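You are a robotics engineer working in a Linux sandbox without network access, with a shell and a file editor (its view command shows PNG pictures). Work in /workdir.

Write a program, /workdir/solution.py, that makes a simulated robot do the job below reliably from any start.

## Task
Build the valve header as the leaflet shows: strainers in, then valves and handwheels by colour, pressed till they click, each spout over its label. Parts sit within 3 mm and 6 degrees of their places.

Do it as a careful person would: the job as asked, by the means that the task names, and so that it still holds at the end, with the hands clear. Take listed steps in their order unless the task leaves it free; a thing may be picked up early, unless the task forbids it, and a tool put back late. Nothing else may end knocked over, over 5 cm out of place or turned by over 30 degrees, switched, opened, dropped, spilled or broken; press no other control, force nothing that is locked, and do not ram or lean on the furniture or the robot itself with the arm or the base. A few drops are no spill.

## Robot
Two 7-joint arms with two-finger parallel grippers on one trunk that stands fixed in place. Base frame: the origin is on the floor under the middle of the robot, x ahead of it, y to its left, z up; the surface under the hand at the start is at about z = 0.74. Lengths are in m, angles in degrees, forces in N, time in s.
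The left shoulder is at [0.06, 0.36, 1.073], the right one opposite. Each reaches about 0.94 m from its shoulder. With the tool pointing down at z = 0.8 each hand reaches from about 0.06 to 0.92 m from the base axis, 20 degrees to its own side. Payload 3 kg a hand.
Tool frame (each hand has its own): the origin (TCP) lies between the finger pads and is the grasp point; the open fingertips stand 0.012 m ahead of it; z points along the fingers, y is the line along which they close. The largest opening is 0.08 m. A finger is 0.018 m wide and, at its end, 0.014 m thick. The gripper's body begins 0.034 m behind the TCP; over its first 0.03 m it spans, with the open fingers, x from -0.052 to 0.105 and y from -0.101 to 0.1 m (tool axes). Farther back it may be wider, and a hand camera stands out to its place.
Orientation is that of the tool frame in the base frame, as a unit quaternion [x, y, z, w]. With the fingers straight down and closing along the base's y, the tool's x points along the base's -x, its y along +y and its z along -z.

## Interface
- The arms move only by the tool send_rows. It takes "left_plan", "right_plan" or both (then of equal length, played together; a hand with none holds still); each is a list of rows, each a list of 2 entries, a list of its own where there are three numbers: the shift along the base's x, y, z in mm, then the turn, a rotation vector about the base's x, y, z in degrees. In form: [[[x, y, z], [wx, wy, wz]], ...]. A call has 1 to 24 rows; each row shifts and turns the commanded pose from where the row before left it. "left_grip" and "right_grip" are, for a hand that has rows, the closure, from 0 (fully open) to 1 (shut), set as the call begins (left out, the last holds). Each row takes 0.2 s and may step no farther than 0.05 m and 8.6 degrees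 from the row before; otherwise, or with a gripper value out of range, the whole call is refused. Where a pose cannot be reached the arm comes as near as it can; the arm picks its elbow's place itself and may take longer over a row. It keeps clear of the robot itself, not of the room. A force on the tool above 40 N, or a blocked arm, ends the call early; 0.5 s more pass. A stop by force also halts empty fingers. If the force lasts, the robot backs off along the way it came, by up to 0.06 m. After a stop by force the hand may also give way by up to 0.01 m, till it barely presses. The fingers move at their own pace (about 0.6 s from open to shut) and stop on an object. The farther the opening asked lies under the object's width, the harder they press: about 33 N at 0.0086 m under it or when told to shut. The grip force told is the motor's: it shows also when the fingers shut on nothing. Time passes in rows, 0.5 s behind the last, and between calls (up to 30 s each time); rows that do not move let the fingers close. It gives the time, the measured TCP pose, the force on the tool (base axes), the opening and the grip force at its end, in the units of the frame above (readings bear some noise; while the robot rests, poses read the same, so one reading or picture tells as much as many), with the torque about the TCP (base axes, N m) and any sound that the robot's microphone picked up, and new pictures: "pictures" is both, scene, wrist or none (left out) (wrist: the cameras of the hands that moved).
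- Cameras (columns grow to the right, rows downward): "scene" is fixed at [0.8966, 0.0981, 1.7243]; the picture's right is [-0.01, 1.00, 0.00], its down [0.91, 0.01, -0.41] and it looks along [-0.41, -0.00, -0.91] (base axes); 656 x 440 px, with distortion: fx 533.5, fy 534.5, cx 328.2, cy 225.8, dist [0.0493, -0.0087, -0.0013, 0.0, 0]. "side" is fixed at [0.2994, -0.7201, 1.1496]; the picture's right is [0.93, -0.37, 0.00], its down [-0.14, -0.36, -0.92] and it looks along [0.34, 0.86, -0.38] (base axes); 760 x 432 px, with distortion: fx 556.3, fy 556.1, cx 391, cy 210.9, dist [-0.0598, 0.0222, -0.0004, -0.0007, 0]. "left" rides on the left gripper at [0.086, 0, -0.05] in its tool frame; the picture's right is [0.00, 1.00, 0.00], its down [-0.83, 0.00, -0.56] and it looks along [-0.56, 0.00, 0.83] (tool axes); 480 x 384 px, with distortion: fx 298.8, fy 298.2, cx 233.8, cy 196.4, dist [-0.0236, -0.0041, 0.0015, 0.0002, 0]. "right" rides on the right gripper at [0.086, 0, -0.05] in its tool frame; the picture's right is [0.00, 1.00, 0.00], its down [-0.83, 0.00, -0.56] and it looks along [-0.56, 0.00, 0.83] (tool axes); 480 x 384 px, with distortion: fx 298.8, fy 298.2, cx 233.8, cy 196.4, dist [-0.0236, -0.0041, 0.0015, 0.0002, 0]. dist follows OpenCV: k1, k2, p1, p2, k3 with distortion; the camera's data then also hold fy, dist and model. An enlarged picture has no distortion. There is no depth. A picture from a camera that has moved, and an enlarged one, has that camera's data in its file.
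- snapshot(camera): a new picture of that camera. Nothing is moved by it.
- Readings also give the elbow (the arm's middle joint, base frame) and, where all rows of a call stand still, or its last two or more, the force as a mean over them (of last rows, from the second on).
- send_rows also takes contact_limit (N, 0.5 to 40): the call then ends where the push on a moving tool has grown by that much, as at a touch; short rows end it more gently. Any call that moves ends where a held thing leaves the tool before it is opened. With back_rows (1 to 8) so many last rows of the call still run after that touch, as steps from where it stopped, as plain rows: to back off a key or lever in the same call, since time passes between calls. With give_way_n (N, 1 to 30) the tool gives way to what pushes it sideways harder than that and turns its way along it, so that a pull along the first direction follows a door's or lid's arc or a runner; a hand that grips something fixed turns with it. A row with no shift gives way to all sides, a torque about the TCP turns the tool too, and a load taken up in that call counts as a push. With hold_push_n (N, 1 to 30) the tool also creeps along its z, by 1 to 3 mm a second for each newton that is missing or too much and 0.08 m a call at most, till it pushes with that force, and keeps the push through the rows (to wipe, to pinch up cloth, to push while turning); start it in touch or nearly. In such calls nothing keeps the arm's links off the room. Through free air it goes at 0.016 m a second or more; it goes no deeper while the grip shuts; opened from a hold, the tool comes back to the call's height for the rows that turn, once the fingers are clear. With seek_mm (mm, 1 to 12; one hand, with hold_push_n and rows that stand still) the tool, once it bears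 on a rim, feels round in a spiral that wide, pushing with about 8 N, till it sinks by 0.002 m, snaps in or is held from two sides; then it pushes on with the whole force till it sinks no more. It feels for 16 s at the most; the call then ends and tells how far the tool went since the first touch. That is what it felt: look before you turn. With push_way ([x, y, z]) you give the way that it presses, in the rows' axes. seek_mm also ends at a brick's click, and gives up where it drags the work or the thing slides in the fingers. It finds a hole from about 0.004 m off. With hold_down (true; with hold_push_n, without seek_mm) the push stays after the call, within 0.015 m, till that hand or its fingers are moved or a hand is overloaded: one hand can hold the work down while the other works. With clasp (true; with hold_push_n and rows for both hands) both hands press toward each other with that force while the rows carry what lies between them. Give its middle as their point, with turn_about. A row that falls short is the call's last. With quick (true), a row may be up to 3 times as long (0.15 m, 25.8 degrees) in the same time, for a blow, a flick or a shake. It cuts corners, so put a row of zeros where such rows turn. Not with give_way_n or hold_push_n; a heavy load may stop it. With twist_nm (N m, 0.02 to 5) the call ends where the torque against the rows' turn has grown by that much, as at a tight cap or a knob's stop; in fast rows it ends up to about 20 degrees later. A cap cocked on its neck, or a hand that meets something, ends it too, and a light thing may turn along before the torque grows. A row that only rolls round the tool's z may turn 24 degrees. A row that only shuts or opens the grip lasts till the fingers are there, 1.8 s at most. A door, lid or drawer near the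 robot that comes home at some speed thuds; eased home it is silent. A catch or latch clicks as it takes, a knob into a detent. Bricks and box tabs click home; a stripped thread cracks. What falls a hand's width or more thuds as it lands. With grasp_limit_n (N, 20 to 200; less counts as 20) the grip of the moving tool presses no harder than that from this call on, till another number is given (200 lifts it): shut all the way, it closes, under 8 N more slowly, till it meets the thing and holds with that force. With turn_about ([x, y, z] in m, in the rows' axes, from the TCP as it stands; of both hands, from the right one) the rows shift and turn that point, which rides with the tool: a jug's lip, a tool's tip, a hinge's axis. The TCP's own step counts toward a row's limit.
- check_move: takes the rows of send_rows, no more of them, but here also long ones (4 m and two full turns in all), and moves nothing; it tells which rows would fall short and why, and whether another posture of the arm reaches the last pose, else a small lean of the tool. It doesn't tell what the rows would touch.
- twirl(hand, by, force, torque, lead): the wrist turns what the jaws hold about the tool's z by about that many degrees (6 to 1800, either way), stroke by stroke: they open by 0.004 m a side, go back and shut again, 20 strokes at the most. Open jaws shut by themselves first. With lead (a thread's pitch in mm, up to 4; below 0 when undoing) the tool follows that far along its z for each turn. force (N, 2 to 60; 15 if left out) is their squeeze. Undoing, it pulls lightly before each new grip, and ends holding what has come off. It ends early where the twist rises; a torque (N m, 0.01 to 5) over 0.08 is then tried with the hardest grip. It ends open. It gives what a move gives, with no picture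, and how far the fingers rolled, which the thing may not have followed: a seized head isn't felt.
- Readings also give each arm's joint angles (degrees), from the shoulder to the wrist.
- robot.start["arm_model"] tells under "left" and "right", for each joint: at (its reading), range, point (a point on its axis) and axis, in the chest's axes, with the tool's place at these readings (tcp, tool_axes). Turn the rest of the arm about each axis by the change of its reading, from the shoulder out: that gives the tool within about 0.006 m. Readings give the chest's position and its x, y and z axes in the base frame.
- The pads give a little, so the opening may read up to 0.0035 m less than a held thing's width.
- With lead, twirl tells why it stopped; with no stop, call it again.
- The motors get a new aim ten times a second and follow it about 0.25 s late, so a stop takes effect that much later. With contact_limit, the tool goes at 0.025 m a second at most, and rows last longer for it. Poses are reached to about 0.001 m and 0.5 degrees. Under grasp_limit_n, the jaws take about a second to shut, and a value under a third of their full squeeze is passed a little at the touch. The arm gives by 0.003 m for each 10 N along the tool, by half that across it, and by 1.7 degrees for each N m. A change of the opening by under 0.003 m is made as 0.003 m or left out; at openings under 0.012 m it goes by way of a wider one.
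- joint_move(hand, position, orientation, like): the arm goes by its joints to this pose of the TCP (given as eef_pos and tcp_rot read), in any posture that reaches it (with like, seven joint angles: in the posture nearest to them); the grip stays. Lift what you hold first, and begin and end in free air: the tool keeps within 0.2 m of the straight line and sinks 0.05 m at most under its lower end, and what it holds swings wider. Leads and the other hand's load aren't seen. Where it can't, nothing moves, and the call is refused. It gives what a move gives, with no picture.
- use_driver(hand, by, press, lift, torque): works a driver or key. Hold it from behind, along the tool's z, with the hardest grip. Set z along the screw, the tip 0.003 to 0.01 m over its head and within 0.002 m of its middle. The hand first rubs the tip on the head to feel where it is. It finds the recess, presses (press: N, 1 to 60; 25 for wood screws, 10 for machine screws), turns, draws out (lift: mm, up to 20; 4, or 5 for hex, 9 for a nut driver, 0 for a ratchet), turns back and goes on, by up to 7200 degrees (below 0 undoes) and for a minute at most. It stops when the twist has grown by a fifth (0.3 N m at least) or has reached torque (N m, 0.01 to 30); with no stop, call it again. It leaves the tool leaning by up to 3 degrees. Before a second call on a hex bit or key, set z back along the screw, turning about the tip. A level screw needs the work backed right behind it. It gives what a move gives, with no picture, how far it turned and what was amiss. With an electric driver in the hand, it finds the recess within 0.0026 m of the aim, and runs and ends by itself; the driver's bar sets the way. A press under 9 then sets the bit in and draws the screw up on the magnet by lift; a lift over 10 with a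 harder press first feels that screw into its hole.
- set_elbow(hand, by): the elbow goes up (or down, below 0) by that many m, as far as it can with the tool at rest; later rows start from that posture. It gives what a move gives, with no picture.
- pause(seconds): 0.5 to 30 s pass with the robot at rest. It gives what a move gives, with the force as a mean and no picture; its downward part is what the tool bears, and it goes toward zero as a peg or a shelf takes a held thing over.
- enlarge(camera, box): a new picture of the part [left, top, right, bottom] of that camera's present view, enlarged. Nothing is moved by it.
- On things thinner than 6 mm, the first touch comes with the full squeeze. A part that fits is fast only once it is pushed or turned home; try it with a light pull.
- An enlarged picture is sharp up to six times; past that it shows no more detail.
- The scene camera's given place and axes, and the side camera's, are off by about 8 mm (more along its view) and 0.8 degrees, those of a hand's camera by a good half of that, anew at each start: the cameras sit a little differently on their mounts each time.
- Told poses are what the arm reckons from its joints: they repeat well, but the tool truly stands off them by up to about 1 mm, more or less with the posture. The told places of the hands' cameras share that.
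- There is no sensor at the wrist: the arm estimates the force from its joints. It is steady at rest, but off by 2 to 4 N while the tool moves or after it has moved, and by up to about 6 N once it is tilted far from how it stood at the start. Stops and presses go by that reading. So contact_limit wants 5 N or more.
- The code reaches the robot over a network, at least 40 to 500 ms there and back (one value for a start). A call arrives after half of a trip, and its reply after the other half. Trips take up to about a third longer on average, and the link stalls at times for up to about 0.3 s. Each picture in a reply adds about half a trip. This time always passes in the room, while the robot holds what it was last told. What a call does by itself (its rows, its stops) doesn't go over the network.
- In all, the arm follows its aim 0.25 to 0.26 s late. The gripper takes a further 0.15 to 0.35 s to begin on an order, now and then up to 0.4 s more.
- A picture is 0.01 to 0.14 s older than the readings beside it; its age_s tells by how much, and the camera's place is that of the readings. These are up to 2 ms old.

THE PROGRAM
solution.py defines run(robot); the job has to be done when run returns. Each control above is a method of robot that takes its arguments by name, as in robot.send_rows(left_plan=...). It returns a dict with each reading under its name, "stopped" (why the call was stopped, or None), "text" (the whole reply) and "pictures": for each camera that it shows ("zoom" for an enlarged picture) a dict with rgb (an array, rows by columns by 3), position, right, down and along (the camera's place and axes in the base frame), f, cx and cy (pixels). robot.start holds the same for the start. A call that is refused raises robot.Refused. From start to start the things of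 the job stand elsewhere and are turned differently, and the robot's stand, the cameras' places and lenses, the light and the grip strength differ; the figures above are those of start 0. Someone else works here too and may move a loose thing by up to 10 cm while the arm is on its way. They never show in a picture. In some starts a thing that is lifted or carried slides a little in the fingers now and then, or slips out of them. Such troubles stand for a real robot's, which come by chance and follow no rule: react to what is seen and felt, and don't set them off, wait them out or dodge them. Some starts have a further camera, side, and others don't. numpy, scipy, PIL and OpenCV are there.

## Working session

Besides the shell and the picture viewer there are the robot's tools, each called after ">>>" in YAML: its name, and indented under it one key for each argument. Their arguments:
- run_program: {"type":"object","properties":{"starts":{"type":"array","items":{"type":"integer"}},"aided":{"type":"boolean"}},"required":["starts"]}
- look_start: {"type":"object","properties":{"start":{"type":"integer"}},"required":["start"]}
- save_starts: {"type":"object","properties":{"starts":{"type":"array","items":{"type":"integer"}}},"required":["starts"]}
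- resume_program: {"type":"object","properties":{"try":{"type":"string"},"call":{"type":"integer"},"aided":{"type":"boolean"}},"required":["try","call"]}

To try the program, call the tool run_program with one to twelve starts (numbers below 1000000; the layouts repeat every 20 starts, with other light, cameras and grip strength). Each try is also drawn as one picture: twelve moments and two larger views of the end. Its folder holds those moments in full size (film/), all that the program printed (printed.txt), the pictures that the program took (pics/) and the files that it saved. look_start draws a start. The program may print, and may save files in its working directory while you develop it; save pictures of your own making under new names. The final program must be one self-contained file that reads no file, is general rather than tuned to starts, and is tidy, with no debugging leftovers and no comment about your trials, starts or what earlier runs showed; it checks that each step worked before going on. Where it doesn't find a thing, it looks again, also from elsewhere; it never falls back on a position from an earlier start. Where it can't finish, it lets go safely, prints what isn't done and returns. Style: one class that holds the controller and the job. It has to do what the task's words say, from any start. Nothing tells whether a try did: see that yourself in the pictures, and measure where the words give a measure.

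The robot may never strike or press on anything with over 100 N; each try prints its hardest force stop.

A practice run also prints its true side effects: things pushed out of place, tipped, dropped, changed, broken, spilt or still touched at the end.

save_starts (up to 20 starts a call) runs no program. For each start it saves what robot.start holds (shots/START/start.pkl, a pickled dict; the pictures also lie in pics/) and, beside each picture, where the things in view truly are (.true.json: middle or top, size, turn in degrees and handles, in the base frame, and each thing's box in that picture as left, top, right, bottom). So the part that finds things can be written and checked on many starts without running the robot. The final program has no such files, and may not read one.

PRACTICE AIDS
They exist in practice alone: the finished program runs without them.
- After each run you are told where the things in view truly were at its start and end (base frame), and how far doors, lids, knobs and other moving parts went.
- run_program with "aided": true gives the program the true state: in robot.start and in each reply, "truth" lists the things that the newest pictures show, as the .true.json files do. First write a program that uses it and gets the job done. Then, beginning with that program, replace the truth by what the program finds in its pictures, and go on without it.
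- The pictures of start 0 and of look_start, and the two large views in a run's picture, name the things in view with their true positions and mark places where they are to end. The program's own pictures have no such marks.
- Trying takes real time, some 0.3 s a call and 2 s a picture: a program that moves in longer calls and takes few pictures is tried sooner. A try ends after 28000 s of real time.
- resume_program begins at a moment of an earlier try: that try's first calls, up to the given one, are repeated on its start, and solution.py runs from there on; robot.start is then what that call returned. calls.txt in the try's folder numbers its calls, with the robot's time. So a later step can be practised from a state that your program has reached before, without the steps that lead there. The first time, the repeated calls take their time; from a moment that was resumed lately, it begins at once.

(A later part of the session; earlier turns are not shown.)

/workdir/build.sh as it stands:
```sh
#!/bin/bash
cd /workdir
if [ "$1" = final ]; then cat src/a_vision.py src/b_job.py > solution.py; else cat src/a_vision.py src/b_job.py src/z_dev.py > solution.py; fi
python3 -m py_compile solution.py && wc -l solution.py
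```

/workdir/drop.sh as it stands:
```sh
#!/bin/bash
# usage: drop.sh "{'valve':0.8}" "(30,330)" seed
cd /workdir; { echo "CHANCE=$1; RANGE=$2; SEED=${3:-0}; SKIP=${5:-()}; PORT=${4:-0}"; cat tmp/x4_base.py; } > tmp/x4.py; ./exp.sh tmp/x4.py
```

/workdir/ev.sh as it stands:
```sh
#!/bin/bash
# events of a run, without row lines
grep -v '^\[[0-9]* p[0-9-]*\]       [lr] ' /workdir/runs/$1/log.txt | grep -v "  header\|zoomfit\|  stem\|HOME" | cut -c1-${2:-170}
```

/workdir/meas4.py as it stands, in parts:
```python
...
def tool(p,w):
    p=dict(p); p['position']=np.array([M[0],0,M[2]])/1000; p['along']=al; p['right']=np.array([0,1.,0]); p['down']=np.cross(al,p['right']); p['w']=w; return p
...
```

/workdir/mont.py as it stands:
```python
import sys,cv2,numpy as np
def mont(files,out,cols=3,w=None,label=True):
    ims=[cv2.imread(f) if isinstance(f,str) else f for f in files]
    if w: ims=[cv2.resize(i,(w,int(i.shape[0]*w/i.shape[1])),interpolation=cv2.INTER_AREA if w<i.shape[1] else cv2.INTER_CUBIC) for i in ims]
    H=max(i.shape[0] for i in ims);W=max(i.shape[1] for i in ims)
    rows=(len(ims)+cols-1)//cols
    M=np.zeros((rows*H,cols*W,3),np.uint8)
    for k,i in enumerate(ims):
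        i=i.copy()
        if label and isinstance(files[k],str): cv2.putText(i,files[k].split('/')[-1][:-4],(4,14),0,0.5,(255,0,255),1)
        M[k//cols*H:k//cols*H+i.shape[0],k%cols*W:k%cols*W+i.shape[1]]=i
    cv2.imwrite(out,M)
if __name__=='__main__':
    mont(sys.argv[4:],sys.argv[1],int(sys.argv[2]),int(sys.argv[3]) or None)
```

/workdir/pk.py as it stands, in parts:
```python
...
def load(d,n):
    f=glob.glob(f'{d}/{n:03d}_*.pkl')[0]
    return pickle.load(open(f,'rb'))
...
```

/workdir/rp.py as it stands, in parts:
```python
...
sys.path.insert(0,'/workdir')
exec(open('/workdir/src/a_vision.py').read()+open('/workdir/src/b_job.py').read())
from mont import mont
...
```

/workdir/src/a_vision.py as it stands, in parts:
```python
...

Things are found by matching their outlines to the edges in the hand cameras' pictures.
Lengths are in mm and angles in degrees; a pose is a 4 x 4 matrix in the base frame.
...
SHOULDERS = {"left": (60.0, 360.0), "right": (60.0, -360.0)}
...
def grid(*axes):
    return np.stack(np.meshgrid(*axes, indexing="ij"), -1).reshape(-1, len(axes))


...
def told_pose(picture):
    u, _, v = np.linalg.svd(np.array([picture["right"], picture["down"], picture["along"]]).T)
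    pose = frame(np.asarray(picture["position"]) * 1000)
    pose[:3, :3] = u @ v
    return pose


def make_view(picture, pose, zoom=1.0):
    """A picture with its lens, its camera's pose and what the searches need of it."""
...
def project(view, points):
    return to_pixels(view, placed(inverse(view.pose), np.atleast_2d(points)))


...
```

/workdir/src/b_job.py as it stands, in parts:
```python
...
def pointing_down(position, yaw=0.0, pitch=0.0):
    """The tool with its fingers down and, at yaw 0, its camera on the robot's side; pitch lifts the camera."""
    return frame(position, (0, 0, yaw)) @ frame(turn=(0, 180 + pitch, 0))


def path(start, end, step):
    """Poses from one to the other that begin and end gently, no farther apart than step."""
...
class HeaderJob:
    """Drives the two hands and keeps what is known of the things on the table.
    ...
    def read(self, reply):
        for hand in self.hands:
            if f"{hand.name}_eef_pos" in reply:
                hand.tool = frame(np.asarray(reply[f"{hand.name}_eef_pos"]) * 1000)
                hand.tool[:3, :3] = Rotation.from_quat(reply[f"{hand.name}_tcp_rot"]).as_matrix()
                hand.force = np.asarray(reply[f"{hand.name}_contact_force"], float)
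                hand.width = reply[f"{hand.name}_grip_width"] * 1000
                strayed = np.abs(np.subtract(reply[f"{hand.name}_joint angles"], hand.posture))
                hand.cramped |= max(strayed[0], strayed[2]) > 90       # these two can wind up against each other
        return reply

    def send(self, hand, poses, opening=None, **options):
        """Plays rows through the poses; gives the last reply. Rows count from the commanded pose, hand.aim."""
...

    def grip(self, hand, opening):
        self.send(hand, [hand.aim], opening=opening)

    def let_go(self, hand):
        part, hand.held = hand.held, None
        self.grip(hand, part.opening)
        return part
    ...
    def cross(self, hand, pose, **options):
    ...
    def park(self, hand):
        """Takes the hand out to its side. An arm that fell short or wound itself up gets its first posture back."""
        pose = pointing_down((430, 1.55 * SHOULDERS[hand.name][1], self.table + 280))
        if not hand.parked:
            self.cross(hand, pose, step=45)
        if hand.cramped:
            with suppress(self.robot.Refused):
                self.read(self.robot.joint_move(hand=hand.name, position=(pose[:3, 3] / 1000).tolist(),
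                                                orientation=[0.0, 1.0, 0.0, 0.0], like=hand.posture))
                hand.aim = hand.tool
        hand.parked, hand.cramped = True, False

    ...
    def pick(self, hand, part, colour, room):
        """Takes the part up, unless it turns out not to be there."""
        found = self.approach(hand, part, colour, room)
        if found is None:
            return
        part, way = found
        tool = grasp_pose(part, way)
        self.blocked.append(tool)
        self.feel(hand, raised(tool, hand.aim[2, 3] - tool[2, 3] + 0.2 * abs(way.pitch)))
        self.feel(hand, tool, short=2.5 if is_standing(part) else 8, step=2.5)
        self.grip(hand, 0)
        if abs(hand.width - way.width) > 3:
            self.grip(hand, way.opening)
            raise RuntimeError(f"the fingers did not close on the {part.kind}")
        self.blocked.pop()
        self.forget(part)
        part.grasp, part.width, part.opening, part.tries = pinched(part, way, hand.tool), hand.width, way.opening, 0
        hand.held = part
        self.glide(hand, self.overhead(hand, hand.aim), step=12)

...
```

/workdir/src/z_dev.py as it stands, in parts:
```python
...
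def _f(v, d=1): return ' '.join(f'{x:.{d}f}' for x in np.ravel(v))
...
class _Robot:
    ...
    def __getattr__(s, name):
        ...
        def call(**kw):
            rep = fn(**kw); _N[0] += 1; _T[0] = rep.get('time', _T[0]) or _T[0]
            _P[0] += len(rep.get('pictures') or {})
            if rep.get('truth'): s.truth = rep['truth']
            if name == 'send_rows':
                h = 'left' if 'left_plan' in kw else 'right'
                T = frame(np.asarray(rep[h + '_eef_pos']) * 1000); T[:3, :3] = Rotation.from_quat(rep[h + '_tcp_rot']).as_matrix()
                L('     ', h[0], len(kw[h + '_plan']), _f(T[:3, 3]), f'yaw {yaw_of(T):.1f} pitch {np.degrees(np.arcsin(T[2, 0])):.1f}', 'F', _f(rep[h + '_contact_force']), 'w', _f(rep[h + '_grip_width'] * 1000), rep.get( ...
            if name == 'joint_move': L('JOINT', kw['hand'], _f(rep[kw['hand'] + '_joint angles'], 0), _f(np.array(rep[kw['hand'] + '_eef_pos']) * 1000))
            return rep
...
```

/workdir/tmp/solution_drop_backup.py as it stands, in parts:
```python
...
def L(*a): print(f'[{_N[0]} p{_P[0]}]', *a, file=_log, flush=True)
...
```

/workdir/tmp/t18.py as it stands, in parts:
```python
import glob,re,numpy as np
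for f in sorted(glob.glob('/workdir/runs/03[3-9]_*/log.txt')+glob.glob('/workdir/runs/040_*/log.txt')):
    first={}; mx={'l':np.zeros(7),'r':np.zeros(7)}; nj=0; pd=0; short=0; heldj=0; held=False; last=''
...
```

```bash
cd /workdir && cp -r src tmp/src_v3 && python3 - <<'EOF'
p='src/b_job.py'; s=open(p).read()
old="""                hand.cramped |= max(strayed[0], strayed[2]) > 90       # these two can wind up against each other
"""
new="""                wound_up = max(strayed[0], strayed[2]) > 90            # these two can turn against each other
                hand.cramped |= wound_up and not hand.held
"""
assert old in s; s=s.replace(old,new)
old='''        """Takes the hand out to its side. An arm that fell short or wound itself up gets its first posture back."""
        pose = pointing_down((430, 1.55 * SHOULDERS[hand.name][1], self.table + 280))
        if not hand.parked:
            self.cross(hand, pose, step=45)
'''
new='''        """Takes the hand out to its side or, with a part in it, up and well away from the table's edges.
        An arm that fell short or wound itself up gets its first posture back there."""
        place = self.middle[:2] - (170, 0) if hand.held else (430, 1.55 * SHOULDERS[hand.name][1])
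        pose = pointing_down((*place, self.table + 280))
        if not hand.parked:
            self.cross(hand, pose, step=30 if hand.held else 45)
'''
assert old in s; s=s.replace(old,new)
open(p,'w').write(s)
EOF
grep -n "cramped\|parked" src/b_job.py; python3 - <<'EOF'
import sys; sys.path.insert(0,'/workdir')
exec(open('/workdir/src/a_vision.py').read())
import pickle,glob
from mont import mont
ims=[]
for st in sorted(glob.glob('/workdir/shots/*/start.pkl'))[:4]:
    s=pickle.load(open(st,'rb')); p=s['pictures']['scene']; v=make_view(p,told_pose(p))
    xs=np.arange(1100,100,-2.5); ys=np.arange(900,-900,-2.5)
    g=grid(xs,ys); px=project(v,np.c_[g,np.full(len(g),740.)]).reshape(len(xs),len(ys),2).astype(np.float32)
    im=cv2.remap(np.ascontiguousarray(np.asarray(p['rgb'])[:,:,::-1]),px,None,cv2.INTER_LINEAR)
    for x in range(200,1100,100): cv2.putText(im,f'-{x}',(0,int((1100-x)/2.5)+4),0,0.4,(255,0,255),1)
    for y in range(-800,900,200): cv2.putText(im,f'|{y}',(int((900-y)/2.5),12),0,0.4,(255,0,255),1)
    ims.append(im)
cv2.imwrite('/workdir/tmp/a.jpg',np.vstack([np.hstack(ims[:2]),np.hstack(ims[2:])]))
EOF
```

```text
134:                                      correction=np.eye(4), parked=False, cramped=False, misses=0)
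164:                hand.cramped |= wound_up and not hand.held
171:        hand.parked = False
195:        hand.aim, hand.cramped, hand.misses = hand.tool, True, hand.misses + 1
233:            if each is not hand or hand.cramped:
256:        if not hand.parked:
258:        if hand.cramped:
263:        hand.parked, hand.cramped = True, False
```

View /workdir/tmp/a.jpg

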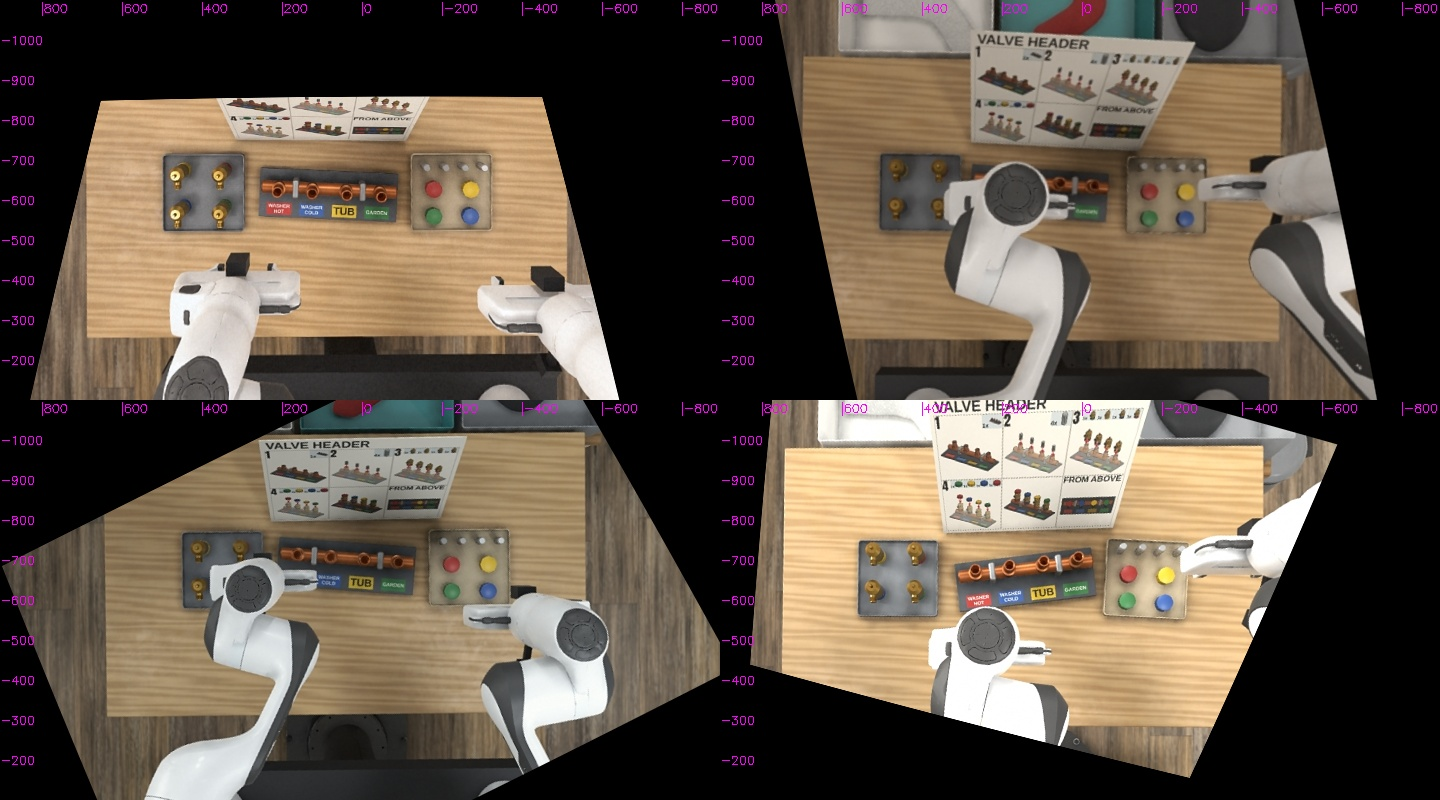

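```bash
cd /workdir && python3 - <<'EOF'
p='src/b_job.py'; s=open(p).read()
for old,new in [
("correction=np.eye(4), parked=False, cramped=False, misses=0)","correction=np.eye(4), cramped=False, misses=0)"),
("        hand.parked = False\n",""),
("        if not hand.parked:\n","        if np.linalg.norm(hand.tool[:3, 3] - pose[:3, 3]) > 50:\n"),
("        hand.parked, hand.cramped = True, False\n","        hand.cramped = False\n"),
]:
    assert s.count(old)==1,old; s=s.replace(old,new)
open(p,'w').write(s)
EOF
grep -n "parked" src/*.py tmp/x4_base.py; sed -n 152,166p src/b_job.py; sed -n 226,264p src/b_job.py
# practice harness: deliberate drops, plus a forced miss while a part is held
./drop.sh "{'valve':0.6,'wheel':0.3}" "(30,330)" 7
cat >> solution.py <<'EOF'
_pd = HeaderJob.put_down; _PD = [0]
def _pd2(j, hand):
    _PD[0] += 1
    if _PD[0] % 3 == 1: hand.cramped = True; L('FORCED CRAMP')
    return _pd(j, hand)
HeaderJob.put_down = _pd2
EOF
python3 -m py_compile solution.py
```

```text
    # ------------------------------------------------------------ moving

    def read(self, reply):
        for hand in self.hands:
            if f"{hand.name}_eef_pos" in reply:
                hand.tool = frame(np.asarray(reply[f"{hand.name}_eef_pos"]) * 1000)
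                hand.tool[:3, :3] = Rotation.from_quat(reply[f"{hand.name}_tcp_rot"]).as_matrix()
                hand.force = np.asarray(reply[f"{hand.name}_contact_force"], float)
                hand.width = reply[f"{hand.name}_grip_width"] * 1000
                strayed = np.abs(np.subtract(reply[f"{hand.name}_joint angles"], hand.posture))
                wound_up = max(strayed[0], strayed[2]) > 90            # these two can turn against each other
                hand.cramped |= wound_up and not hand.held
        return reply

        top = self.table + 200 if self.header is None else self.obstacles()[:, 2].max()
        return raised(pose, max(top + hang + 18 - pose[2, 3], 0))

    def travel(self, hand, pose, **options):
        """Goes to the pose over the things, the other hand having made room."""
        for each in self.hands:
            if each is not hand or hand.cramped:
                self.park(each)
        self.cross(hand, pose, **options)

    def cross(self, hand, pose, **options):
        if close_to(hand.aim, pose, 15, 10):
            self.glide(hand, pose, **options)
            return
        start, end = self.overhead(hand, hand.aim), self.overhead(hand, pose)
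        first, last = self.swivel(hand, start), self.swivel(hand, end)
        ways = [start] + [self.swivelled(hand, start + share * (end - start), first + share * (last - first))
                          for share in np.linspace(0, 1, 2 + int(abs(last - first) // 100))[1:-1]] + [end]
        rows = [row for a, b in zip(ways, ways[1:]) for row in path(a, b, 45)]
        if self.middle is not None and min(clearance(row, 80, self.leaflet()) for row in rows) < 15:
            ways = [start] + [frame((min(self.middle[0] - 50 - way[0, 3], 0), 0, 0)) @ way for way in ways] + [end]
        ways = [hand.aim] + ways + [pose]
        self.glide(hand, *[b for a, b in zip(ways, ways[1:]) if not np.allclose(a, b)], **options)

    def park(self, hand):
        """Takes the hand out to its side or, with a part in it, up and well away from the table's edges.
        An arm that fell short or wound itself up gets its first posture back there."""
        place = self.middle[:2] - (170, 0) if hand.held else (430, 1.55 * SHOULDERS[hand.name][1])
        pose = pointing_down((*place, self.table + 280))
        if np.linalg.norm(hand.tool[:3, 3] - pose[:3, 3]) > 50:
            self.cross(hand, pose, step=30 if hand.held else 45)
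        if hand.cramped:
            with suppress(self.robot.Refused):
                self.read(self.robot.joint_move(hand=hand.name, position=(pose[:3, 3] / 1000).tolist(),
                                                orientation=[0.0, 1.0, 0.0, 0.0], like=hand.posture))
                hand.aim = hand.tool
        hand.cramped = False

    def reach(self, hand, pose):
built
```

>>> run_program:
  starts: [119,2,16,13]
  aided: true

```text
start 119: the program ran to its end; ended at 1193 s after 739 calls; force stops 0; side effects: none; picture: runs/044_start119/film.png
truly, at the start (base frame, m): copper header middle [0.675, 0.035, 0.778], turned -83.0 degrees; mesh strainer middle [0.732, -0.216, 0.764], turned -98.0 degrees; mesh strainer middle [0.725, -0.262, 0.764], turned -98.0 degrees; mesh strainer middle [0.719, -0.307, 0.764], turned -98.0 degrees; mesh strainer middle [0.712, -0.353, 0.764], turned -98.0 degrees; red push-fit valve middle [0.712, 0.285, 0.781], turned -90.0 degrees; red handwheel middle [0.671, -0.231, 0.753], turned -98.0 degrees; blue push-fit valve middle [0.622, 0.385, 0.781], turned -90.0 degrees; blue handwheel middle [0.593, -0.311, 0.753], turned -98.0 degrees; yellow push-fit valve middle [0.712, 0.385, 0.781], turned -90.0 degrees; yellow handwheel middle [0.658, -0.32, 0.753], turned -98.0 degrees; green push-fit valve middle [0.622, 0.285, 0.781], turned -90.0 degrees; green handwheel middle [0.606, -0.222, 0.753], turned -98.0 degrees; valve tray middle [0.665, 0.335, 0.747], turned -90.0 degrees; handwheel tray middle [0.657, -0.275, 0.747], turned -98.0 degrees; header leaflet middle [0.886, 0.023, 0.873], turned -92.0 degrees
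truly, at the end (base frame, m): copper header middle [0.675, 0.035, 0.778], turned -83.0 degrees; mesh strainer middle [0.71, -0.082, 0.809], turned -92.0 degrees; mesh strainer middle [0.7, -0.002, 0.809], turned -86.0 degrees; mesh strainer middle [0.691, 0.076, 0.809], turned -93.0 degrees; mesh strainer middle [0.682, 0.157, 0.809], turned -95.0 degrees; red push-fit valve middle [0.673, 0.155, 0.825], turned -83.0 degrees; red handwheel middle [0.681, 0.156, 0.858], turned -83.0 degrees; blue push-fit valve middle [0.683, 0.076, 0.825], turned -83.0 degrees; blue handwheel middle [0.691, 0.077, 0.858], turned -85.0 degrees; yellow push-fit valve middle [0.692, -0.004, 0.825], turned -84.0 degrees; yellow handwheel middle [0.7, -0.003, 0.858], turned 143.0 degrees; green push-fit valve middle [0.701, -0.083, 0.825], turned -83.0 degrees; green handwheel middle [0.709, -0.082, 0.858], turned -84.0 degrees; valve tray middle [0.666, 0.337, 0.747], turned -90.0 degrees
valve 3: the valve slipped out of the left hand
wheel 2: the wheel slipped out of the right hand
wheel 3: the wheel slipped out of the right hand
wheel 4: the wheel slipped out of the right hand
wheel 4: the wheel slipped out of the right hand
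The header is built.
calls 739 time 1192 cpu 39

start 2: the program ran to its end; ended at 1666 s after 951 calls; force stops 0; side effects: none; picture: runs/044_start2/film.png
truly, at the start (base frame, m): copper header middle [0.617, 0.133, 0.778], turned -85.0 degrees; mesh strainer middle [0.681, -0.106, 0.764], turned -90.0 degrees; mesh strainer middle [0.681, -0.152, 0.764], turned -90.0 degrees; mesh strainer middle [0.681, -0.198, 0.764], turned -90.0 degrees; mesh strainer middle [0.681, -0.244, 0.764], turned -90.0 degrees; red push-fit valve middle [0.662, 0.385, 0.781], turned -90.0 degrees; red handwheel middle [0.623, -0.13, 0.753], turned -90.0 degrees; blue push-fit valve middle [0.572, 0.485, 0.781], turned -90.0 degrees; blue handwheel middle [0.557, -0.22, 0.753], turned -90.0 degrees; yellow push-fit valve middle [0.662, 0.485, 0.781], turned -90.0 degrees; yellow handwheel middle [0.623, -0.22, 0.753], turned -90.0 degrees; green push-fit valve middle [0.572, 0.385, 0.781], turned -90.0 degrees; green handwheel middle [0.557, -0.13, 0.753], turned -90.0 degrees; valve tray middle [0.615, 0.435, 0.747], turned -90.0 degrees; handwheel tray middle [0.615, -0.175, 0.747], turned -90.0 degrees; header leaflet middle [0.836, 0.12, 0.873], turned -92.0 degrees
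truly, at the end (base frame, m): copper header middle [0.617, 0.133, 0.778], turned -85.0 degrees; mesh strainer middle [0.647, 0.015, 0.809], turned -74.0 degrees; mesh strainer middle [0.641, 0.094, 0.809], turned -85.0 degrees; mesh strainer middle [0.634, 0.175, 0.809], turned -84.0 degrees; mesh strainer middle [0.627, 0.253, 0.809], turned -84.0 degrees; red push-fit valve middle [0.619, 0.253, 0.825], turned -85.0 degrees; red handwheel middle [0.627, 0.254, 0.858], turned -85.0 degrees; blue push-fit valve middle [0.626, 0.174, 0.825], turned -85.0 degrees; blue handwheel middle [0.634, 0.174, 0.858], turned -85.0 degrees; yellow push-fit valve middle [0.633, 0.094, 0.825], turned -85.0 degrees; yellow handwheel middle [0.641, 0.095, 0.858], turned 4.0 degrees; green push-fit valve middle [0.64, 0.014, 0.825], turned -85.0 degrees; green handwheel middle [0.648, 0.015, 0.858], turned -83.0 degrees; valve tray middle [0.617, 0.437, 0.747], turned -90.0 degrees
valve 3: the valve slipped out of the left hand
valve 4: the valve slipped out of the left hand
wheel 2: the wheel slipped out of the right hand
wheel 3: the wheel slipped out of the left hand
The header is built.
calls 950 time 1666 cpu 85

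start 16: the program ran to its end; ended at 1507 s after 812 calls; force stops 1, the hardest at 50 N; side effects: none; picture: runs/044_start16/film.png
truly, at the start (base frame, m): copper header middle [0.67, 0.076, 0.778], turned -93.0 degrees; mesh strainer middle [0.731, -0.156, 0.764], turned -90.0 degrees; mesh strainer middle [0.731, -0.202, 0.764], turned -90.0 degrees; mesh strainer middle [0.731, -0.248, 0.764], turned -90.0 degrees; mesh strainer middle [0.731, -0.294, 0.764], turned -90.0 degrees; red push-fit valve middle [0.712, 0.335, 0.781], turned -90.0 degrees; red handwheel middle [0.673, -0.18, 0.753], turned -90.0 degrees; blue push-fit valve middle [0.622, 0.435, 0.781], turned -90.0 degrees; blue handwheel middle [0.607, -0.27, 0.753], turned -90.0 degrees; yellow push-fit valve middle [0.712, 0.435, 0.781], turned -90.0 degrees; yellow handwheel middle [0.673, -0.27, 0.753], turned -90.0 degrees; green push-fit valve middle [0.622, 0.335, 0.781], turned -90.0 degrees; green handwheel middle [0.607, -0.18, 0.753], turned -90.0 degrees; handwheel tray middle [0.665, -0.225, 0.747], turned -90.0 degrees; valve tray middle [0.665, 0.385, 0.747], turned -90.0 degrees; header leaflet middle [0.887, 0.088, 0.873], turned -90.0 degrees
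truly, at the end (base frame, m): copper header middle [0.67, 0.076, 0.778], turned -93.0 degrees; mesh strainer middle [0.684, -0.044, 0.809], turned -92.0 degrees; mesh strainer middle [0.688, 0.035, 0.809], turned -91.0 degrees; mesh strainer middle [0.692, 0.114, 0.809], turned -91.0 degrees; mesh strainer middle [0.695, 0.195, 0.809], turned -91.0 degrees; red push-fit valve middle [0.687, 0.195, 0.825], turned -93.0 degrees; red handwheel middle [0.695, 0.195, 0.858], turned -92.0 degrees; blue push-fit valve middle [0.683, 0.115, 0.825], turned -93.0 degrees; blue handwheel middle [0.691, 0.115, 0.858], turned -92.0 degrees; yellow push-fit valve middle [0.68, 0.035, 0.825], turned -93.0 degrees; yellow handwheel middle [0.688, 0.035, 0.858], turned -93.0 degrees; green push-fit valve middle [0.676, -0.044, 0.825], turned -92.0 degrees; green handwheel middle [0.684, -0.045, 0.858], turned -91.0 degrees; valve tray middle [0.666, 0.389, 0.747], turned -90.0 degrees
valve 1: the valve slipped out of the left hand
valve 2: the valve slipped out of the left hand
valve 2: the valve has shifted too far in the fingers
valve 2: the valve has shifted too far in the fingers
valve 3: the valve slipped out of the left hand
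wheel 1: the wheel slipped out of the right hand
The header is built.
calls 812 time 1507 cpu 46

start 13: the program ran to its end; ended at 1483 s after 850 calls; force stops 0; side effects: none; picture: runs/044_start13/film.png
truly, at the start (base frame, m): copper header middle [0.705, -0.01, 0.778], turned -92.0 degrees; mesh strainer middle [0.781, -0.256, 0.764], turned -90.0 degrees; mesh strainer middle [0.781, -0.302, 0.764], turned -90.0 degrees; mesh strainer middle [0.781, -0.348, 0.764], turned -90.0 degrees; mesh strainer middle [0.781, -0.394, 0.764], turned -90.0 degrees; red push-fit valve middle [0.762, 0.235, 0.781], turned -90.0 degrees; red handwheel middle [0.723, -0.28, 0.753], turned -90.0 degrees; blue push-fit valve middle [0.672, 0.335, 0.781], turned -90.0 degrees; blue handwheel middle [0.657, -0.37, 0.753], turned -90.0 degrees; yellow push-fit valve middle [0.762, 0.335, 0.781], turned -90.0 degrees; yellow handwheel middle [0.723, -0.37, 0.753], turned -90.0 degrees; green push-fit valve middle [0.672, 0.235, 0.781], turned -90.0 degrees; green handwheel middle [0.657, -0.28, 0.753], turned -90.0 degrees; valve tray middle [0.715, 0.285, 0.747], turned -90.0 degrees; handwheel tray middle [0.715, -0.325, 0.747], turned -90.0 degrees; header leaflet middle [0.942, -0.02, 0.873], turned -90.0 degrees
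truly, at the end (base frame, m): copper header middle [0.705, -0.01, 0.778], turned -92.0 degrees; mesh strainer middle [0.722, -0.131, 0.809], turned -91.0 degrees; mesh strainer middle [0.724, -0.051, 0.809], turned -92.0 degrees; mesh strainer middle [0.727, 0.028, 0.809], turned -90.0 degrees; mesh strainer middle [0.729, 0.108, 0.809], turned -90.0 degrees; red push-fit valve middle [0.721, 0.109, 0.825], turned -92.0 degrees; red handwheel middle [0.729, 0.109, 0.858], turned -92.0 degrees; blue push-fit valve middle [0.719, 0.029, 0.825], turned -92.0 degrees; blue handwheel middle [0.727, 0.029, 0.858], turned -92.0 degrees; yellow push-fit valve middle [0.716, -0.051, 0.825], turned -92.0 degrees; yellow handwheel middle [0.724, -0.051, 0.858], turned -90.0 degrees; green push-fit valve middle [0.713, -0.131, 0.825], turned -92.0 degrees; green handwheel middle [0.721, -0.131, 0.858], turned -91.0 degrees
valve 1: the valve slipped out of the left hand
valve 1: something is in the left hand's way
valve 2: the valve slipped out of the left hand
wheel 1: the wheel slipped out of the right hand
wheel 3: the wheel slipped out of the right hand
wheel 4: the wheel slipped out of the right hand
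The header is built.
calls 850 time 1483 cpu 49
```

```bash
cd /workdir && for r in 119 2 16 13; do echo == $r $(grep -c JOINT runs/044_start$r/log.txt) joints $(grep -c FORCED runs/044_start$r/log.txt) forced $(grep -c "did not get" runs/044_start$r/log.txt) short; grep JOINT runs/044_start$r/log.txt | cut -c1-100; done; grep -n "stopped" runs/044_start16/log.txt | grep -v "changed\|left the tool" | cut -c1-220
```

```text
== 119 2 joints 2 forced 0 short
[130 p41] JOINT right 41 14 -1 108 0 58 40 525.5 36.9 1020.2
[656 p160] JOINT right -7 -20 -20 146 -8 53 -21 430.4 -557.9 1021.0
== 2 2 joints 2 forced 0 short
[99 p34] JOINT right 43 19 9 101 -3 60 53 465.4 135.7 1020.0
[442 p119] JOINT left -13 -19 -15 146 -6 52 -23 429.9 558.4 1020.1
== 16 3 joints 3 forced 0 short
[99 p33] JOINT right 39 17 5 103 -2 60 45 519.0 76.2 1020.0
[334 p95] JOINT left 24 2 8 124 -0 54 32 518.9 75.2 1020.5
[749 p185] JOINT right 39 17 5 103 -2 60 44 519.5 75.1 1020.1
== 13 4 joints 4 forced 0 short
[98 p33] JOINT right 28 13 8 110 -2 58 36 554.8 -10.5 1019.4
[252 p80] JOINT left 32 15 5 107 -2 58 38 555.0 -10.7 1019.3
[374 p110] JOINT left 31 15 6 107 -2 59 38 554.5 -11.3 1019.8
[787 p203] JOINT right 31 12 4 110 -1 57 36 554.6 -11.3 1019.3
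477:[354 p99]       l 1 476.2 37.5 785.9 yaw 154.3 pitch 0.1 F 1.0 -0.4 3.0 w 35.9  stopped in row 1 (left hand): the force on the tool passed i Q 15 29 20 130 -24 24 -151
```

```bash
cd /workdir && ./ev.sh 044_start16 150 | grep -n "install valve 1" ; ./ev.sh 044_start16 165 | sed -n '/install valve 1/,/install valve 2/p' | head -90
```

```text
123:[269 p75] install valve 1 0
[269 p75] install valve 1 0
[269 p75] pick left valve yellow 0.72 720.6 435.7 744.5 r -0.0 0.0 -0.1 yellow 0
[269 p75]   WAY left cost 1.3 room 7.6 yaw 0.0 pitch 0.0 hold 45.0 end False open 56 aside 0 high False
[272 p76]   confirm 0 valve None 0.78 719.6 435.5 780.4 tilt 0 head -0 -> same ERR -0.2 0.5 -0.3 yaw 0 tilt 0 yellow
[272 p76]   AGAIN valve yellow 0.78 719.6 435.5 780.4 tilt 0 head -0
[272 p76]   WAY left cost 1.3 room 7.6 yaw 0.0 pitch 0.0 hold 45.0 end False open 56 aside 0 high False
[275 p77]   confirm 0 valve yellow 0.82 719.5 435.5 780.5 tilt 0 head 0 -> same ERR -0.3 0.5 -0.2 yaw 0 tilt 0 yellow
[275 p77]   AGAIN valve yellow 0.82 719.5 435.5 780.5 tilt 0 head 0
[280 p77] mount left 1
[283 p77] DROP valve yellow 710.0 314.7 926.3 r 0.0 0.0 -0.8
[285 p78]    LIES yellow push-fit valve 707 450 760 tilt 90 yaw -23.0
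[287 p78] PRINT valve 2: the valve slipped out of the left hand
[287 p78] search valve yellow 1
[289 p79]   confirm 0 valve blue 0.81 631.0 439.2 779.8 tilt 0 head -2 -> same ERR 0.2 1.2 -0.9 yaw 0 tilt 0 blue p
[289 p79]   confirm 0 valve red 0.70 721.7 339.5 779.6 tilt 0 head -0 -> same ERR 0.9 0.5 -1.1 yaw 0 tilt 0 red pu
[290 p80]   confirm 1 valve yellow 0.56 713.4 446.7 762.9 tilt 90 head -115 -> valve yellow 0.77 713.9 447.1 762.5 tilt 90 head -114 ERR 0.1 0.1 0.2 yaw 67 tilt 90 y
[291 p81]   confirm 1 valve None 0.42 672.5 440.9 782.2 tilt 66 head -25 -> None 
[292 p82]   confirm 1 valve yellow 0.39 682.7 434.7 785.4 tilt 37 head -145 -> None 
[293 p83]   confirm 1 valve None 0.37 735.9 493.0 763.7 tilt 91 head -118 -> None 
[294 p84]   confirm 1 valve yellow 0.37 731.1 485.8 762.9 tilt 105 head 61 -> None 
[295 p85]   confirm 1 valve yellow 0.36 737.5 464.7 762.9 tilt 123 head 54 -> None 
[295 p85]   WAY left cost 12.2 room 1.3 yaw 66.0 pitch 28 hold 19 end False open 48 aside 0 high False
[295 p85]   WAY right cost 66.7 room 2.3 yaw 60.0 pitch -28 hold 19 end False open 56 aside 0 high True
[295 p85] pick left valve yellow 0.77 728.6 479.6 762.7 r 84.6 -31.7 -5.9 yellow 0
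[295 p85]   WAY left cost 12.2 room 1.3 yaw 66.0 pitch 28 hold 19 end False open 48 aside 0 high False
[298 p87]   confirm 1 valve yellow 0.68 713.5 446.7 762.1 tilt 91 head -114 -> valve yellow 0.79 713.5 446.6 762.1 tilt 90 head -114 ERR -0.3 -0.3 -0.1 yaw 67 tilt 9
[298 p87]   AGAIN valve yellow 0.79 713.5 446.6 762.1 tilt 90 head -114
[298 p87]   WAY left cost 12.2 room 1.1 yaw 66.0 pitch 28 hold 19 end False open 48 aside 0 high False
[303 p89]   confirm 1 valve yellow 0.79 713.3 446.5 762.4 tilt 91 head -114 -> valve yellow 0.84 713.1 446.5 762.4 tilt 90 head -114 ERR -0.7 -0.4 0.2 yaw 67 tilt 90
[303 p89]   AGAIN valve yellow 0.84 713.1 446.5 762.4 tilt 90 head -114
[308 p89] put_down left
[308 p89]   DOWN 474.3 37.8 762.2 yaw -133 pitch 32 part tilt 87
[312 p91]   HELD valve 0.76 was 18.0 -0.0 6.3 r 73.9 -99.8 -43.7 now 18.8 0.1 6.5 r 73.9 -100.2 -43.2
[312 p91]   DOWN 474.3 37.8 762.5 yaw -133 pitch 32 part tilt 87
[318 p91]   WAY left cost 3.6 room 4.2 yaw -132.0 pitch -28 hold 19 end False open 56 aside 0 high False
[318 p91]   WAY right cost 14.8 room 6.5 yaw 46.0 pitch 0 hold 19 end False open 56 aside 0 high False
[318 p91] pick left valve yellow 0.84 461.6 23.5 757.0 r 56.3 97.8 115.6 yellow 0
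[318 p91]   WAY left cost 3.6 room 4.2 yaw -132.0 pitch -28 hold 19 end False open 56 aside 0 high False
[321 p93]   confirm 1 valve yellow 0.64 486.5 48.7 757.0 tilt 91 head 47 -> valve yellow 0.75 486.6 48.7 757.2 tilt 90 head 47 ERR 1.0 -0.4 -0.1 yaw 228 tilt 90 yell
[321 p93]   AGAIN valve yellow 0.75 486.6 48.7 757.2 tilt 90 head 47
[321 p93]   WAY left cost 3.3 room 5.4 yaw -132.0 pitch -28 hold 19 end False open 56 aside 0 high False
[326 p95]   confirm 1 valve yellow 0.77 486.7 49.2 757.2 tilt 90 head 47 -> valve yellow 0.82 486.8 49.2 757.2 tilt 90 head 47 ERR 1.2 0.1 -0.0 yaw 228 tilt 90 yello
[326 p95]   AGAIN valve yellow 0.82 486.8 49.2 757.2 tilt 90 head 47
[331 p95] FORCED CRAMP
[331 p95] put_down left
[331 p95]   DOWN 474.3 37.8 761.7 yaw -133 pitch 54 part tilt 8
[334 p95] JOINT left 24 2 8 124 -0 54 32 518.9 75.2 1020.5
[338 p97]   HELD valve 0.80 was 15.3 -0.0 -11.5 r 39.8 -53.3 -65.7 now 15.4 0.1 -11.7 r 40.5 -53.3 -65.8
[338 p97]   DOWN 474.3 37.8 762.1 yaw -133 pitch 54 part tilt 9
[344 p97] pick left valve yellow 0.82 474.7 38.0 740.0 r 0.0 0.0 153.5 yellow 0
[344 p97]   WAY left cost 2.6 room 7.6 yaw 154.0 pitch 0.0 hold 45.0 end False open 56 aside 0 high False
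[347 p98]   confirm 0 valve yellow 0.68 475.9 37.2 775.3 tilt 0 head 153 -> same ERR -0.1 -1.4 -0.4 yaw 153 tilt 0 yellow
[347 p98]   AGAIN valve yellow 0.68 475.9 37.2 775.3 tilt 0 head 153
[347 p98]   WAY left cost 2.6 room 7.6 yaw 154.0 pitch 0.0 hold 45.0 end False open 56 aside 0 high False
[350 p99]   confirm 0 valve yellow 0.77 476.0 37.0 775.4 tilt 0 head 153 -> same ERR -0.1 -1.5 -0.3 yaw 153 tilt 0 yellow
[350 p99]   AGAIN valve yellow 0.77 476.0 37.0 775.4 tilt 0 head 153
[355 p99] mount left 1
[359 p101]   HELD valve 0.21 was 0.0 -0.0 -46.2 r 0.0 -0.1 -1.1 now 18.5 0.0 -35.0 r 0.3 -29.8 -1.0
[359 p101] PRINT valve 2: the valve has shifted too far in the fingers
[359 p101] mount left 1
[362 p103]   HELD valve 0.21 was 0.0 -0.0 -46.2 r 0.0 -0.1 -1.1 now 26.3 0.1 -45.5 r 0.2 -30.2 -0.8
[362 p103] PRINT valve 2: the valve has shifted too far in the fingers
[362 p103] put_down left
[362 p103]   DOWN 474.3 37.8 786.2 yaw -1 pitch -0 part tilt 0
[365 p105]   HELD valve 0.24 was 0.0 -0.0 -46.2 r 0.0 -0.1 -1.1 now 13.2 0.1 -44.3 r 0.1 -13.2 -1.0
[365 p105]   DOWN 474.3 37.8 786.2 yaw -1 pitch -0 part tilt 0
[371 p105] pick left valve yellow 0.77 474.6 37.8 740.0 r 0.0 0.0 -1.8 yellow 0
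[371 p105]   WAY left cost 1.1 room 7.6 yaw -2.0 pitch 0.0 hold 45.0 end False open 56 aside 0 high False
[373 p106]   confirm 0 valve yellow 0.78 474.9 38.3 775.7 tilt 0 head 153 -> same ERR -0.2 0.8 -0.0 yaw 153 tilt 0 yellow
[373 p106]   AGAIN valve yellow 0.78 474.9 38.3 775.7 tilt 0 head 153
[373 p106]   WAY left cost 2.7 room 7.6 yaw 154.0 pitch 0.0 hold 45.0 end False open 56 aside 0 high False
[379 p108]   confirm 0 valve yellow 0.63 473.7 37.7 774.0 tilt 0 head 152 -> valve yellow 0.84 475.4 36.5 775.5 tilt 0 head 153 ERR 0.4 -1.0 -0.2 yaw 153 tilt 0 yell
[379 p108]   AGAIN valve yellow 0.84 475.4 36.5 775.5 tilt 0 head 153
[384 p108] mount left 1
[388 p110]   HELD valve 0.86 was 0.5 -0.0 -45.5 r -0.0 0.0 -1.6 now 1.0 0.1 -45.4 r 0.1 -0.1 -1.3
[391 p112]   HELD valve 0.85 was 1.0 0.1 -45.4 r 0.1 -0.1 -1.3 now 1.0 0.2 -45.4 r 0.1 -0.1 -1.3
[420 p114]   MOUNTED valve 1 0.88 -0.2 -0.0 49.1 r -0.1 0.1 -0.1 ERR -0.2 1.0 0.3 yaw -3 tilt 0 yellow
[420 p114] install valve 2 0
```

```bash
cd /workdir && sed -n 458,492p runs/044_start16/log.txt | cut -c1-190; sed -n 350,358p runs/044_start16/calls.txt; python3 rp.py 44_16 "[98,99,100,101]" 2
```

```text
[340 p97]       l 24 475.0 38.2 781.6 yaw -132.9 pitch 53.9 F 1.7 -0.7 -1.8 w 36.4   Q 43 36 10 119 -70 65 -27
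[341 p97]       l 10 474.5 38.0 768.1 yaw -132.9 pitch 53.9 F 2.5 -0.4 -3.4 w 36.4   Q 43 38 9 118 -71 65 -26
[342 p97]       l 12 474.5 37.8 761.3 yaw -132.9 pitch 53.9 F 1.3 -0.8 -1.5 w 36.4  stopped in row 8 (left hand): the force on the tool changed  Q 43 39 9 118 -71 65 -25
[343 p97]       l 1 474.6 37.6 761.5 yaw -132.9 pitch 53.9 F 1.6 -0.6 -0.4 w 56.4   Q 43 39 9 118 -71 65 -25
[344 p97]       l 9 441.7 2.3 796.9 yaw -132.9 pitch 53.9 F 0.7 0.1 -0.3 w 56.4   Q 46 36 12 118 -66 70 -27
[344 p97] pick left valve yellow 0.82 474.7 38.0 740.0 r 0.0 0.0 153.5 yellow 0
[344 p97]   WAY left cost 2.6 room 7.6 yaw 154.0 pitch 0.0 hold 45.0 end False open 56 aside 0 high False
[345 p97]       l 24 474.5 38.2 896.0 yaw 154.2 pitch 0.1 F 0.6 -2.3 -0.2 w 56.4   Q 9 13 29 132 -11 36 -160
[346 p97]       l 5 474.6 38.1 855.5 yaw 153.8 pitch 0.1 F 1.8 -2.5 1.2 w 56.4   Q 10 19 26 132 -16 32 -157
[347 p98]   confirm 0 valve yellow 0.68 475.9 37.2 775.3 tilt 0 head 153 -> same ERR -0.1 -1.4 -0.4 yaw 153 tilt 0 yellow
[347 p98]   AGAIN valve yellow 0.68 475.9 37.2 775.3 tilt 0 head 153
[347 p98]   WAY left cost 2.6 room 7.6 yaw 154.0 pitch 0.0 hold 45.0 end False open 56 aside 0 high False
[348 p98]       l 3 476.2 37.6 855.4 yaw 153.8 pitch 0.1 F 1.5 -2.2 0.2 w 56.4   Q 10 19 26 132 -16 32 -157
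[349 p98]       l 13 475.9 37.5 830.3 yaw 154.3 pitch 0.1 F 1.3 -1.9 -0.9 w 56.4   Q 12 23 24 132 -19 29 -155
[350 p99]   confirm 0 valve yellow 0.77 476.0 37.0 775.4 tilt 0 head 153 -> same ERR -0.1 -1.5 -0.3 yaw 153 tilt 0 yellow
[350 p99]   AGAIN valve yellow 0.77 476.0 37.0 775.4 tilt 0 head 153
[351 p99]       l 3 475.9 37.5 830.3 yaw 154.3 pitch 0.1 F 1.3 -1.9 -0.8 w 56.4   Q 12 23 24 132 -19 29 -155
[352 p99]       l 24 476.3 37.4 788.6 yaw 154.3 pitch 0.0 F 0.3 -1.9 0.7 w 56.4   Q 15 29 20 130 -24 25 -151
[353 p99]       l 6 476.2 37.5 785.3 yaw 154.3 pitch 0.1 F -0.5 -1.6 1.4 w 56.4   Q 15 29 20 130 -24 24 -151
[354 p99]       l 1 476.2 37.5 785.9 yaw 154.3 pitch 0.1 F 1.0 -0.4 3.0 w 35.9  stopped in row 1 (left hand): the force on the tool passed i Q 15 29 20 130 -24 24 -151
[355 p99]       l 20 476.5 37.2 927.8 yaw 154.3 pitch 0.1 F 1.2 -2.0 -0.8 w 36.9   Q 6 10 32 131 -8 41 -162
[355 p99] mount left 1
[356 p99]       l 24 582.6 36.5 927.4 yaw -102.0 pitch -0.2 F 1.7 -2.7 -1.4 w 36.9   Q 17 22 15 112 -8 47 -65
[357 p99]       l 22 687.5 35.0 908.5 yaw -1.6 pitch 0.2 F 0.3 -1.9 0.8 w 36.9   Q 29 38 -2 88 2 55 25
[359 p101]   HELD valve 0.21 was 0.0 -0.0 -46.2 r 0.0 -0.1 -1.1 now 18.5 0.0 -35.0 r 0.3 -29.8 -1.0
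[359 p101] PRINT valve 2: the valve has shifted too far in the fingers
[359 p101] mount left 1
[360 p101]       l 3 687.6 35.1 908.6 yaw -1.6 pitch 0.2 F 0.4 -1.9 1.2 w 36.9   Q 29 38 -2 88 2 55 25
[362 p103]   HELD valve 0.21 was 0.0 -0.0 -46.2 r 0.0 -0.1 -1.1 now 26.3 0.1 -45.5 r 0.2 -30.2 -0.8
[362 p103] PRINT valve 2: the valve has shifted too far in the fingers
[362 p103] put_down left
[362 p103]   DOWN 474.3 37.8 786.2 yaw -1 pitch -0 part tilt 0
[363 p103]       l 15 475.0 37.9 928.0 yaw -1.3 pitch 0.0 F 1.3 -1.1 1.8 w 36.9   Q 39 8 -1 132 0 40 36
[365 p105]   HELD valve 0.24 was 0.0 -0.0 -46.2 r 0.0 -0.1 -1.1 now 13.2 0.1 -44.3 r 0.1 -13.2 -1.0
[365 p105]   DOWN 474.3 37.8 786.2 yaw -1 pitch -0 part tilt 0
350 671.8 s snapshot
351 673.3 s send_rows
352 678.8 s send_rows
353 680.8 s send_rows
354 681.9 s send_rows
355 686.7 s send_rows
356 692.2 s send_rows
357 697.4 s send_rows
358 697.6 s snapshot
```

View /workdir/tmp/a.jpg

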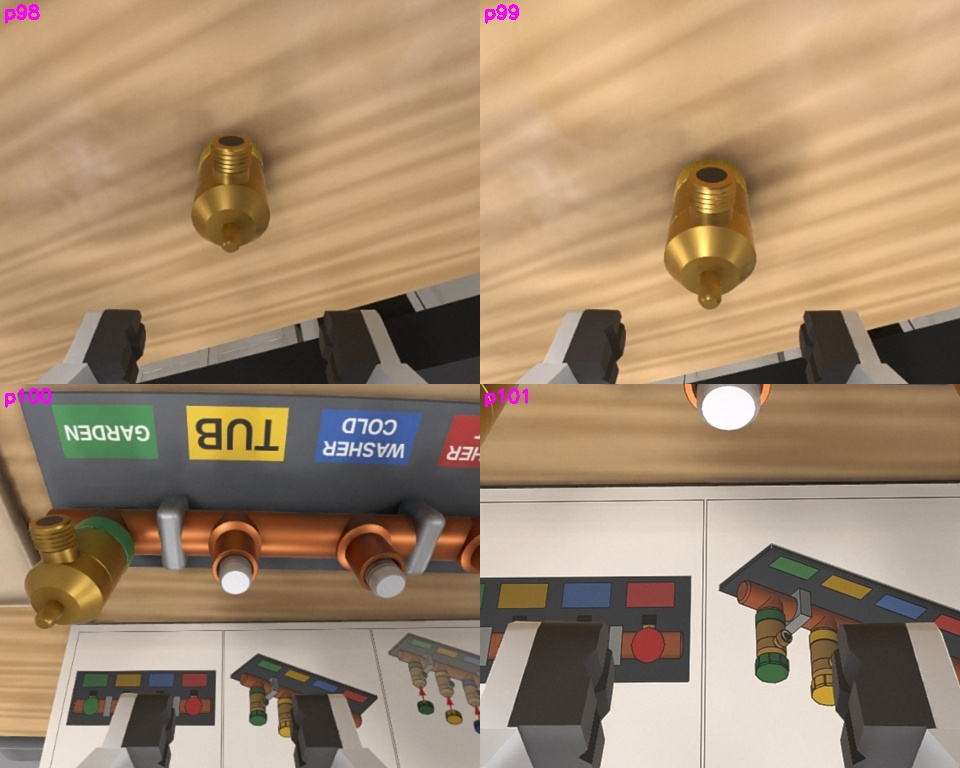

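```bash
cd /workdir && python3 - <<'EOF'
p='src/b_job.py'; s=open(p).read()
for old,new in [
("""                hand.width = reply[f"{hand.name}_grip_width"] * 1000
""","""                hand.width = reply[f"{hand.name}_grip_width"] * 1000
                hand.squeeze = abs(reply[f"{hand.name}_finger_force"])
"""),
("""    def grip(self, hand, opening):
        self.send(hand, [hand.aim], opening=opening)
""",'''    def grip(self, hand, opening):
        """Opens or shuts the fingers. A stop by force halts them, so the order is then given again."""
        for _ in range(3):
            if not self.send(hand, [hand.aim], opening=opening)["stopped"]:
                return
'''),
("        if abs(hand.width - way.width) > 3:\n","        if abs(hand.width - way.width) > 3 or hand.squeeze < 5:\n"),
]:
    assert s.count(old)==1,old; s=s.replace(old,new)
open(p,'w').write(s)
p='src/z_dev.py'; s=open(p).read()
old="rep.get('heard', ''),"
assert s.count(old)==1
s=s.replace(old,"'sq', _f(rep[h + '_finger_force'], 0), rep.get('heard', ''),")
open(p,'w').write(s)
EOF
./build.sh; grep -c "the force on the tool passed" runs/*/log.txt | grep -v ":0"
```

```text
1648 solution.py
runs/028_start9/log.txt:1
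runs/029_start9/log.txt:2
runs/044_start16/log.txt:1
```

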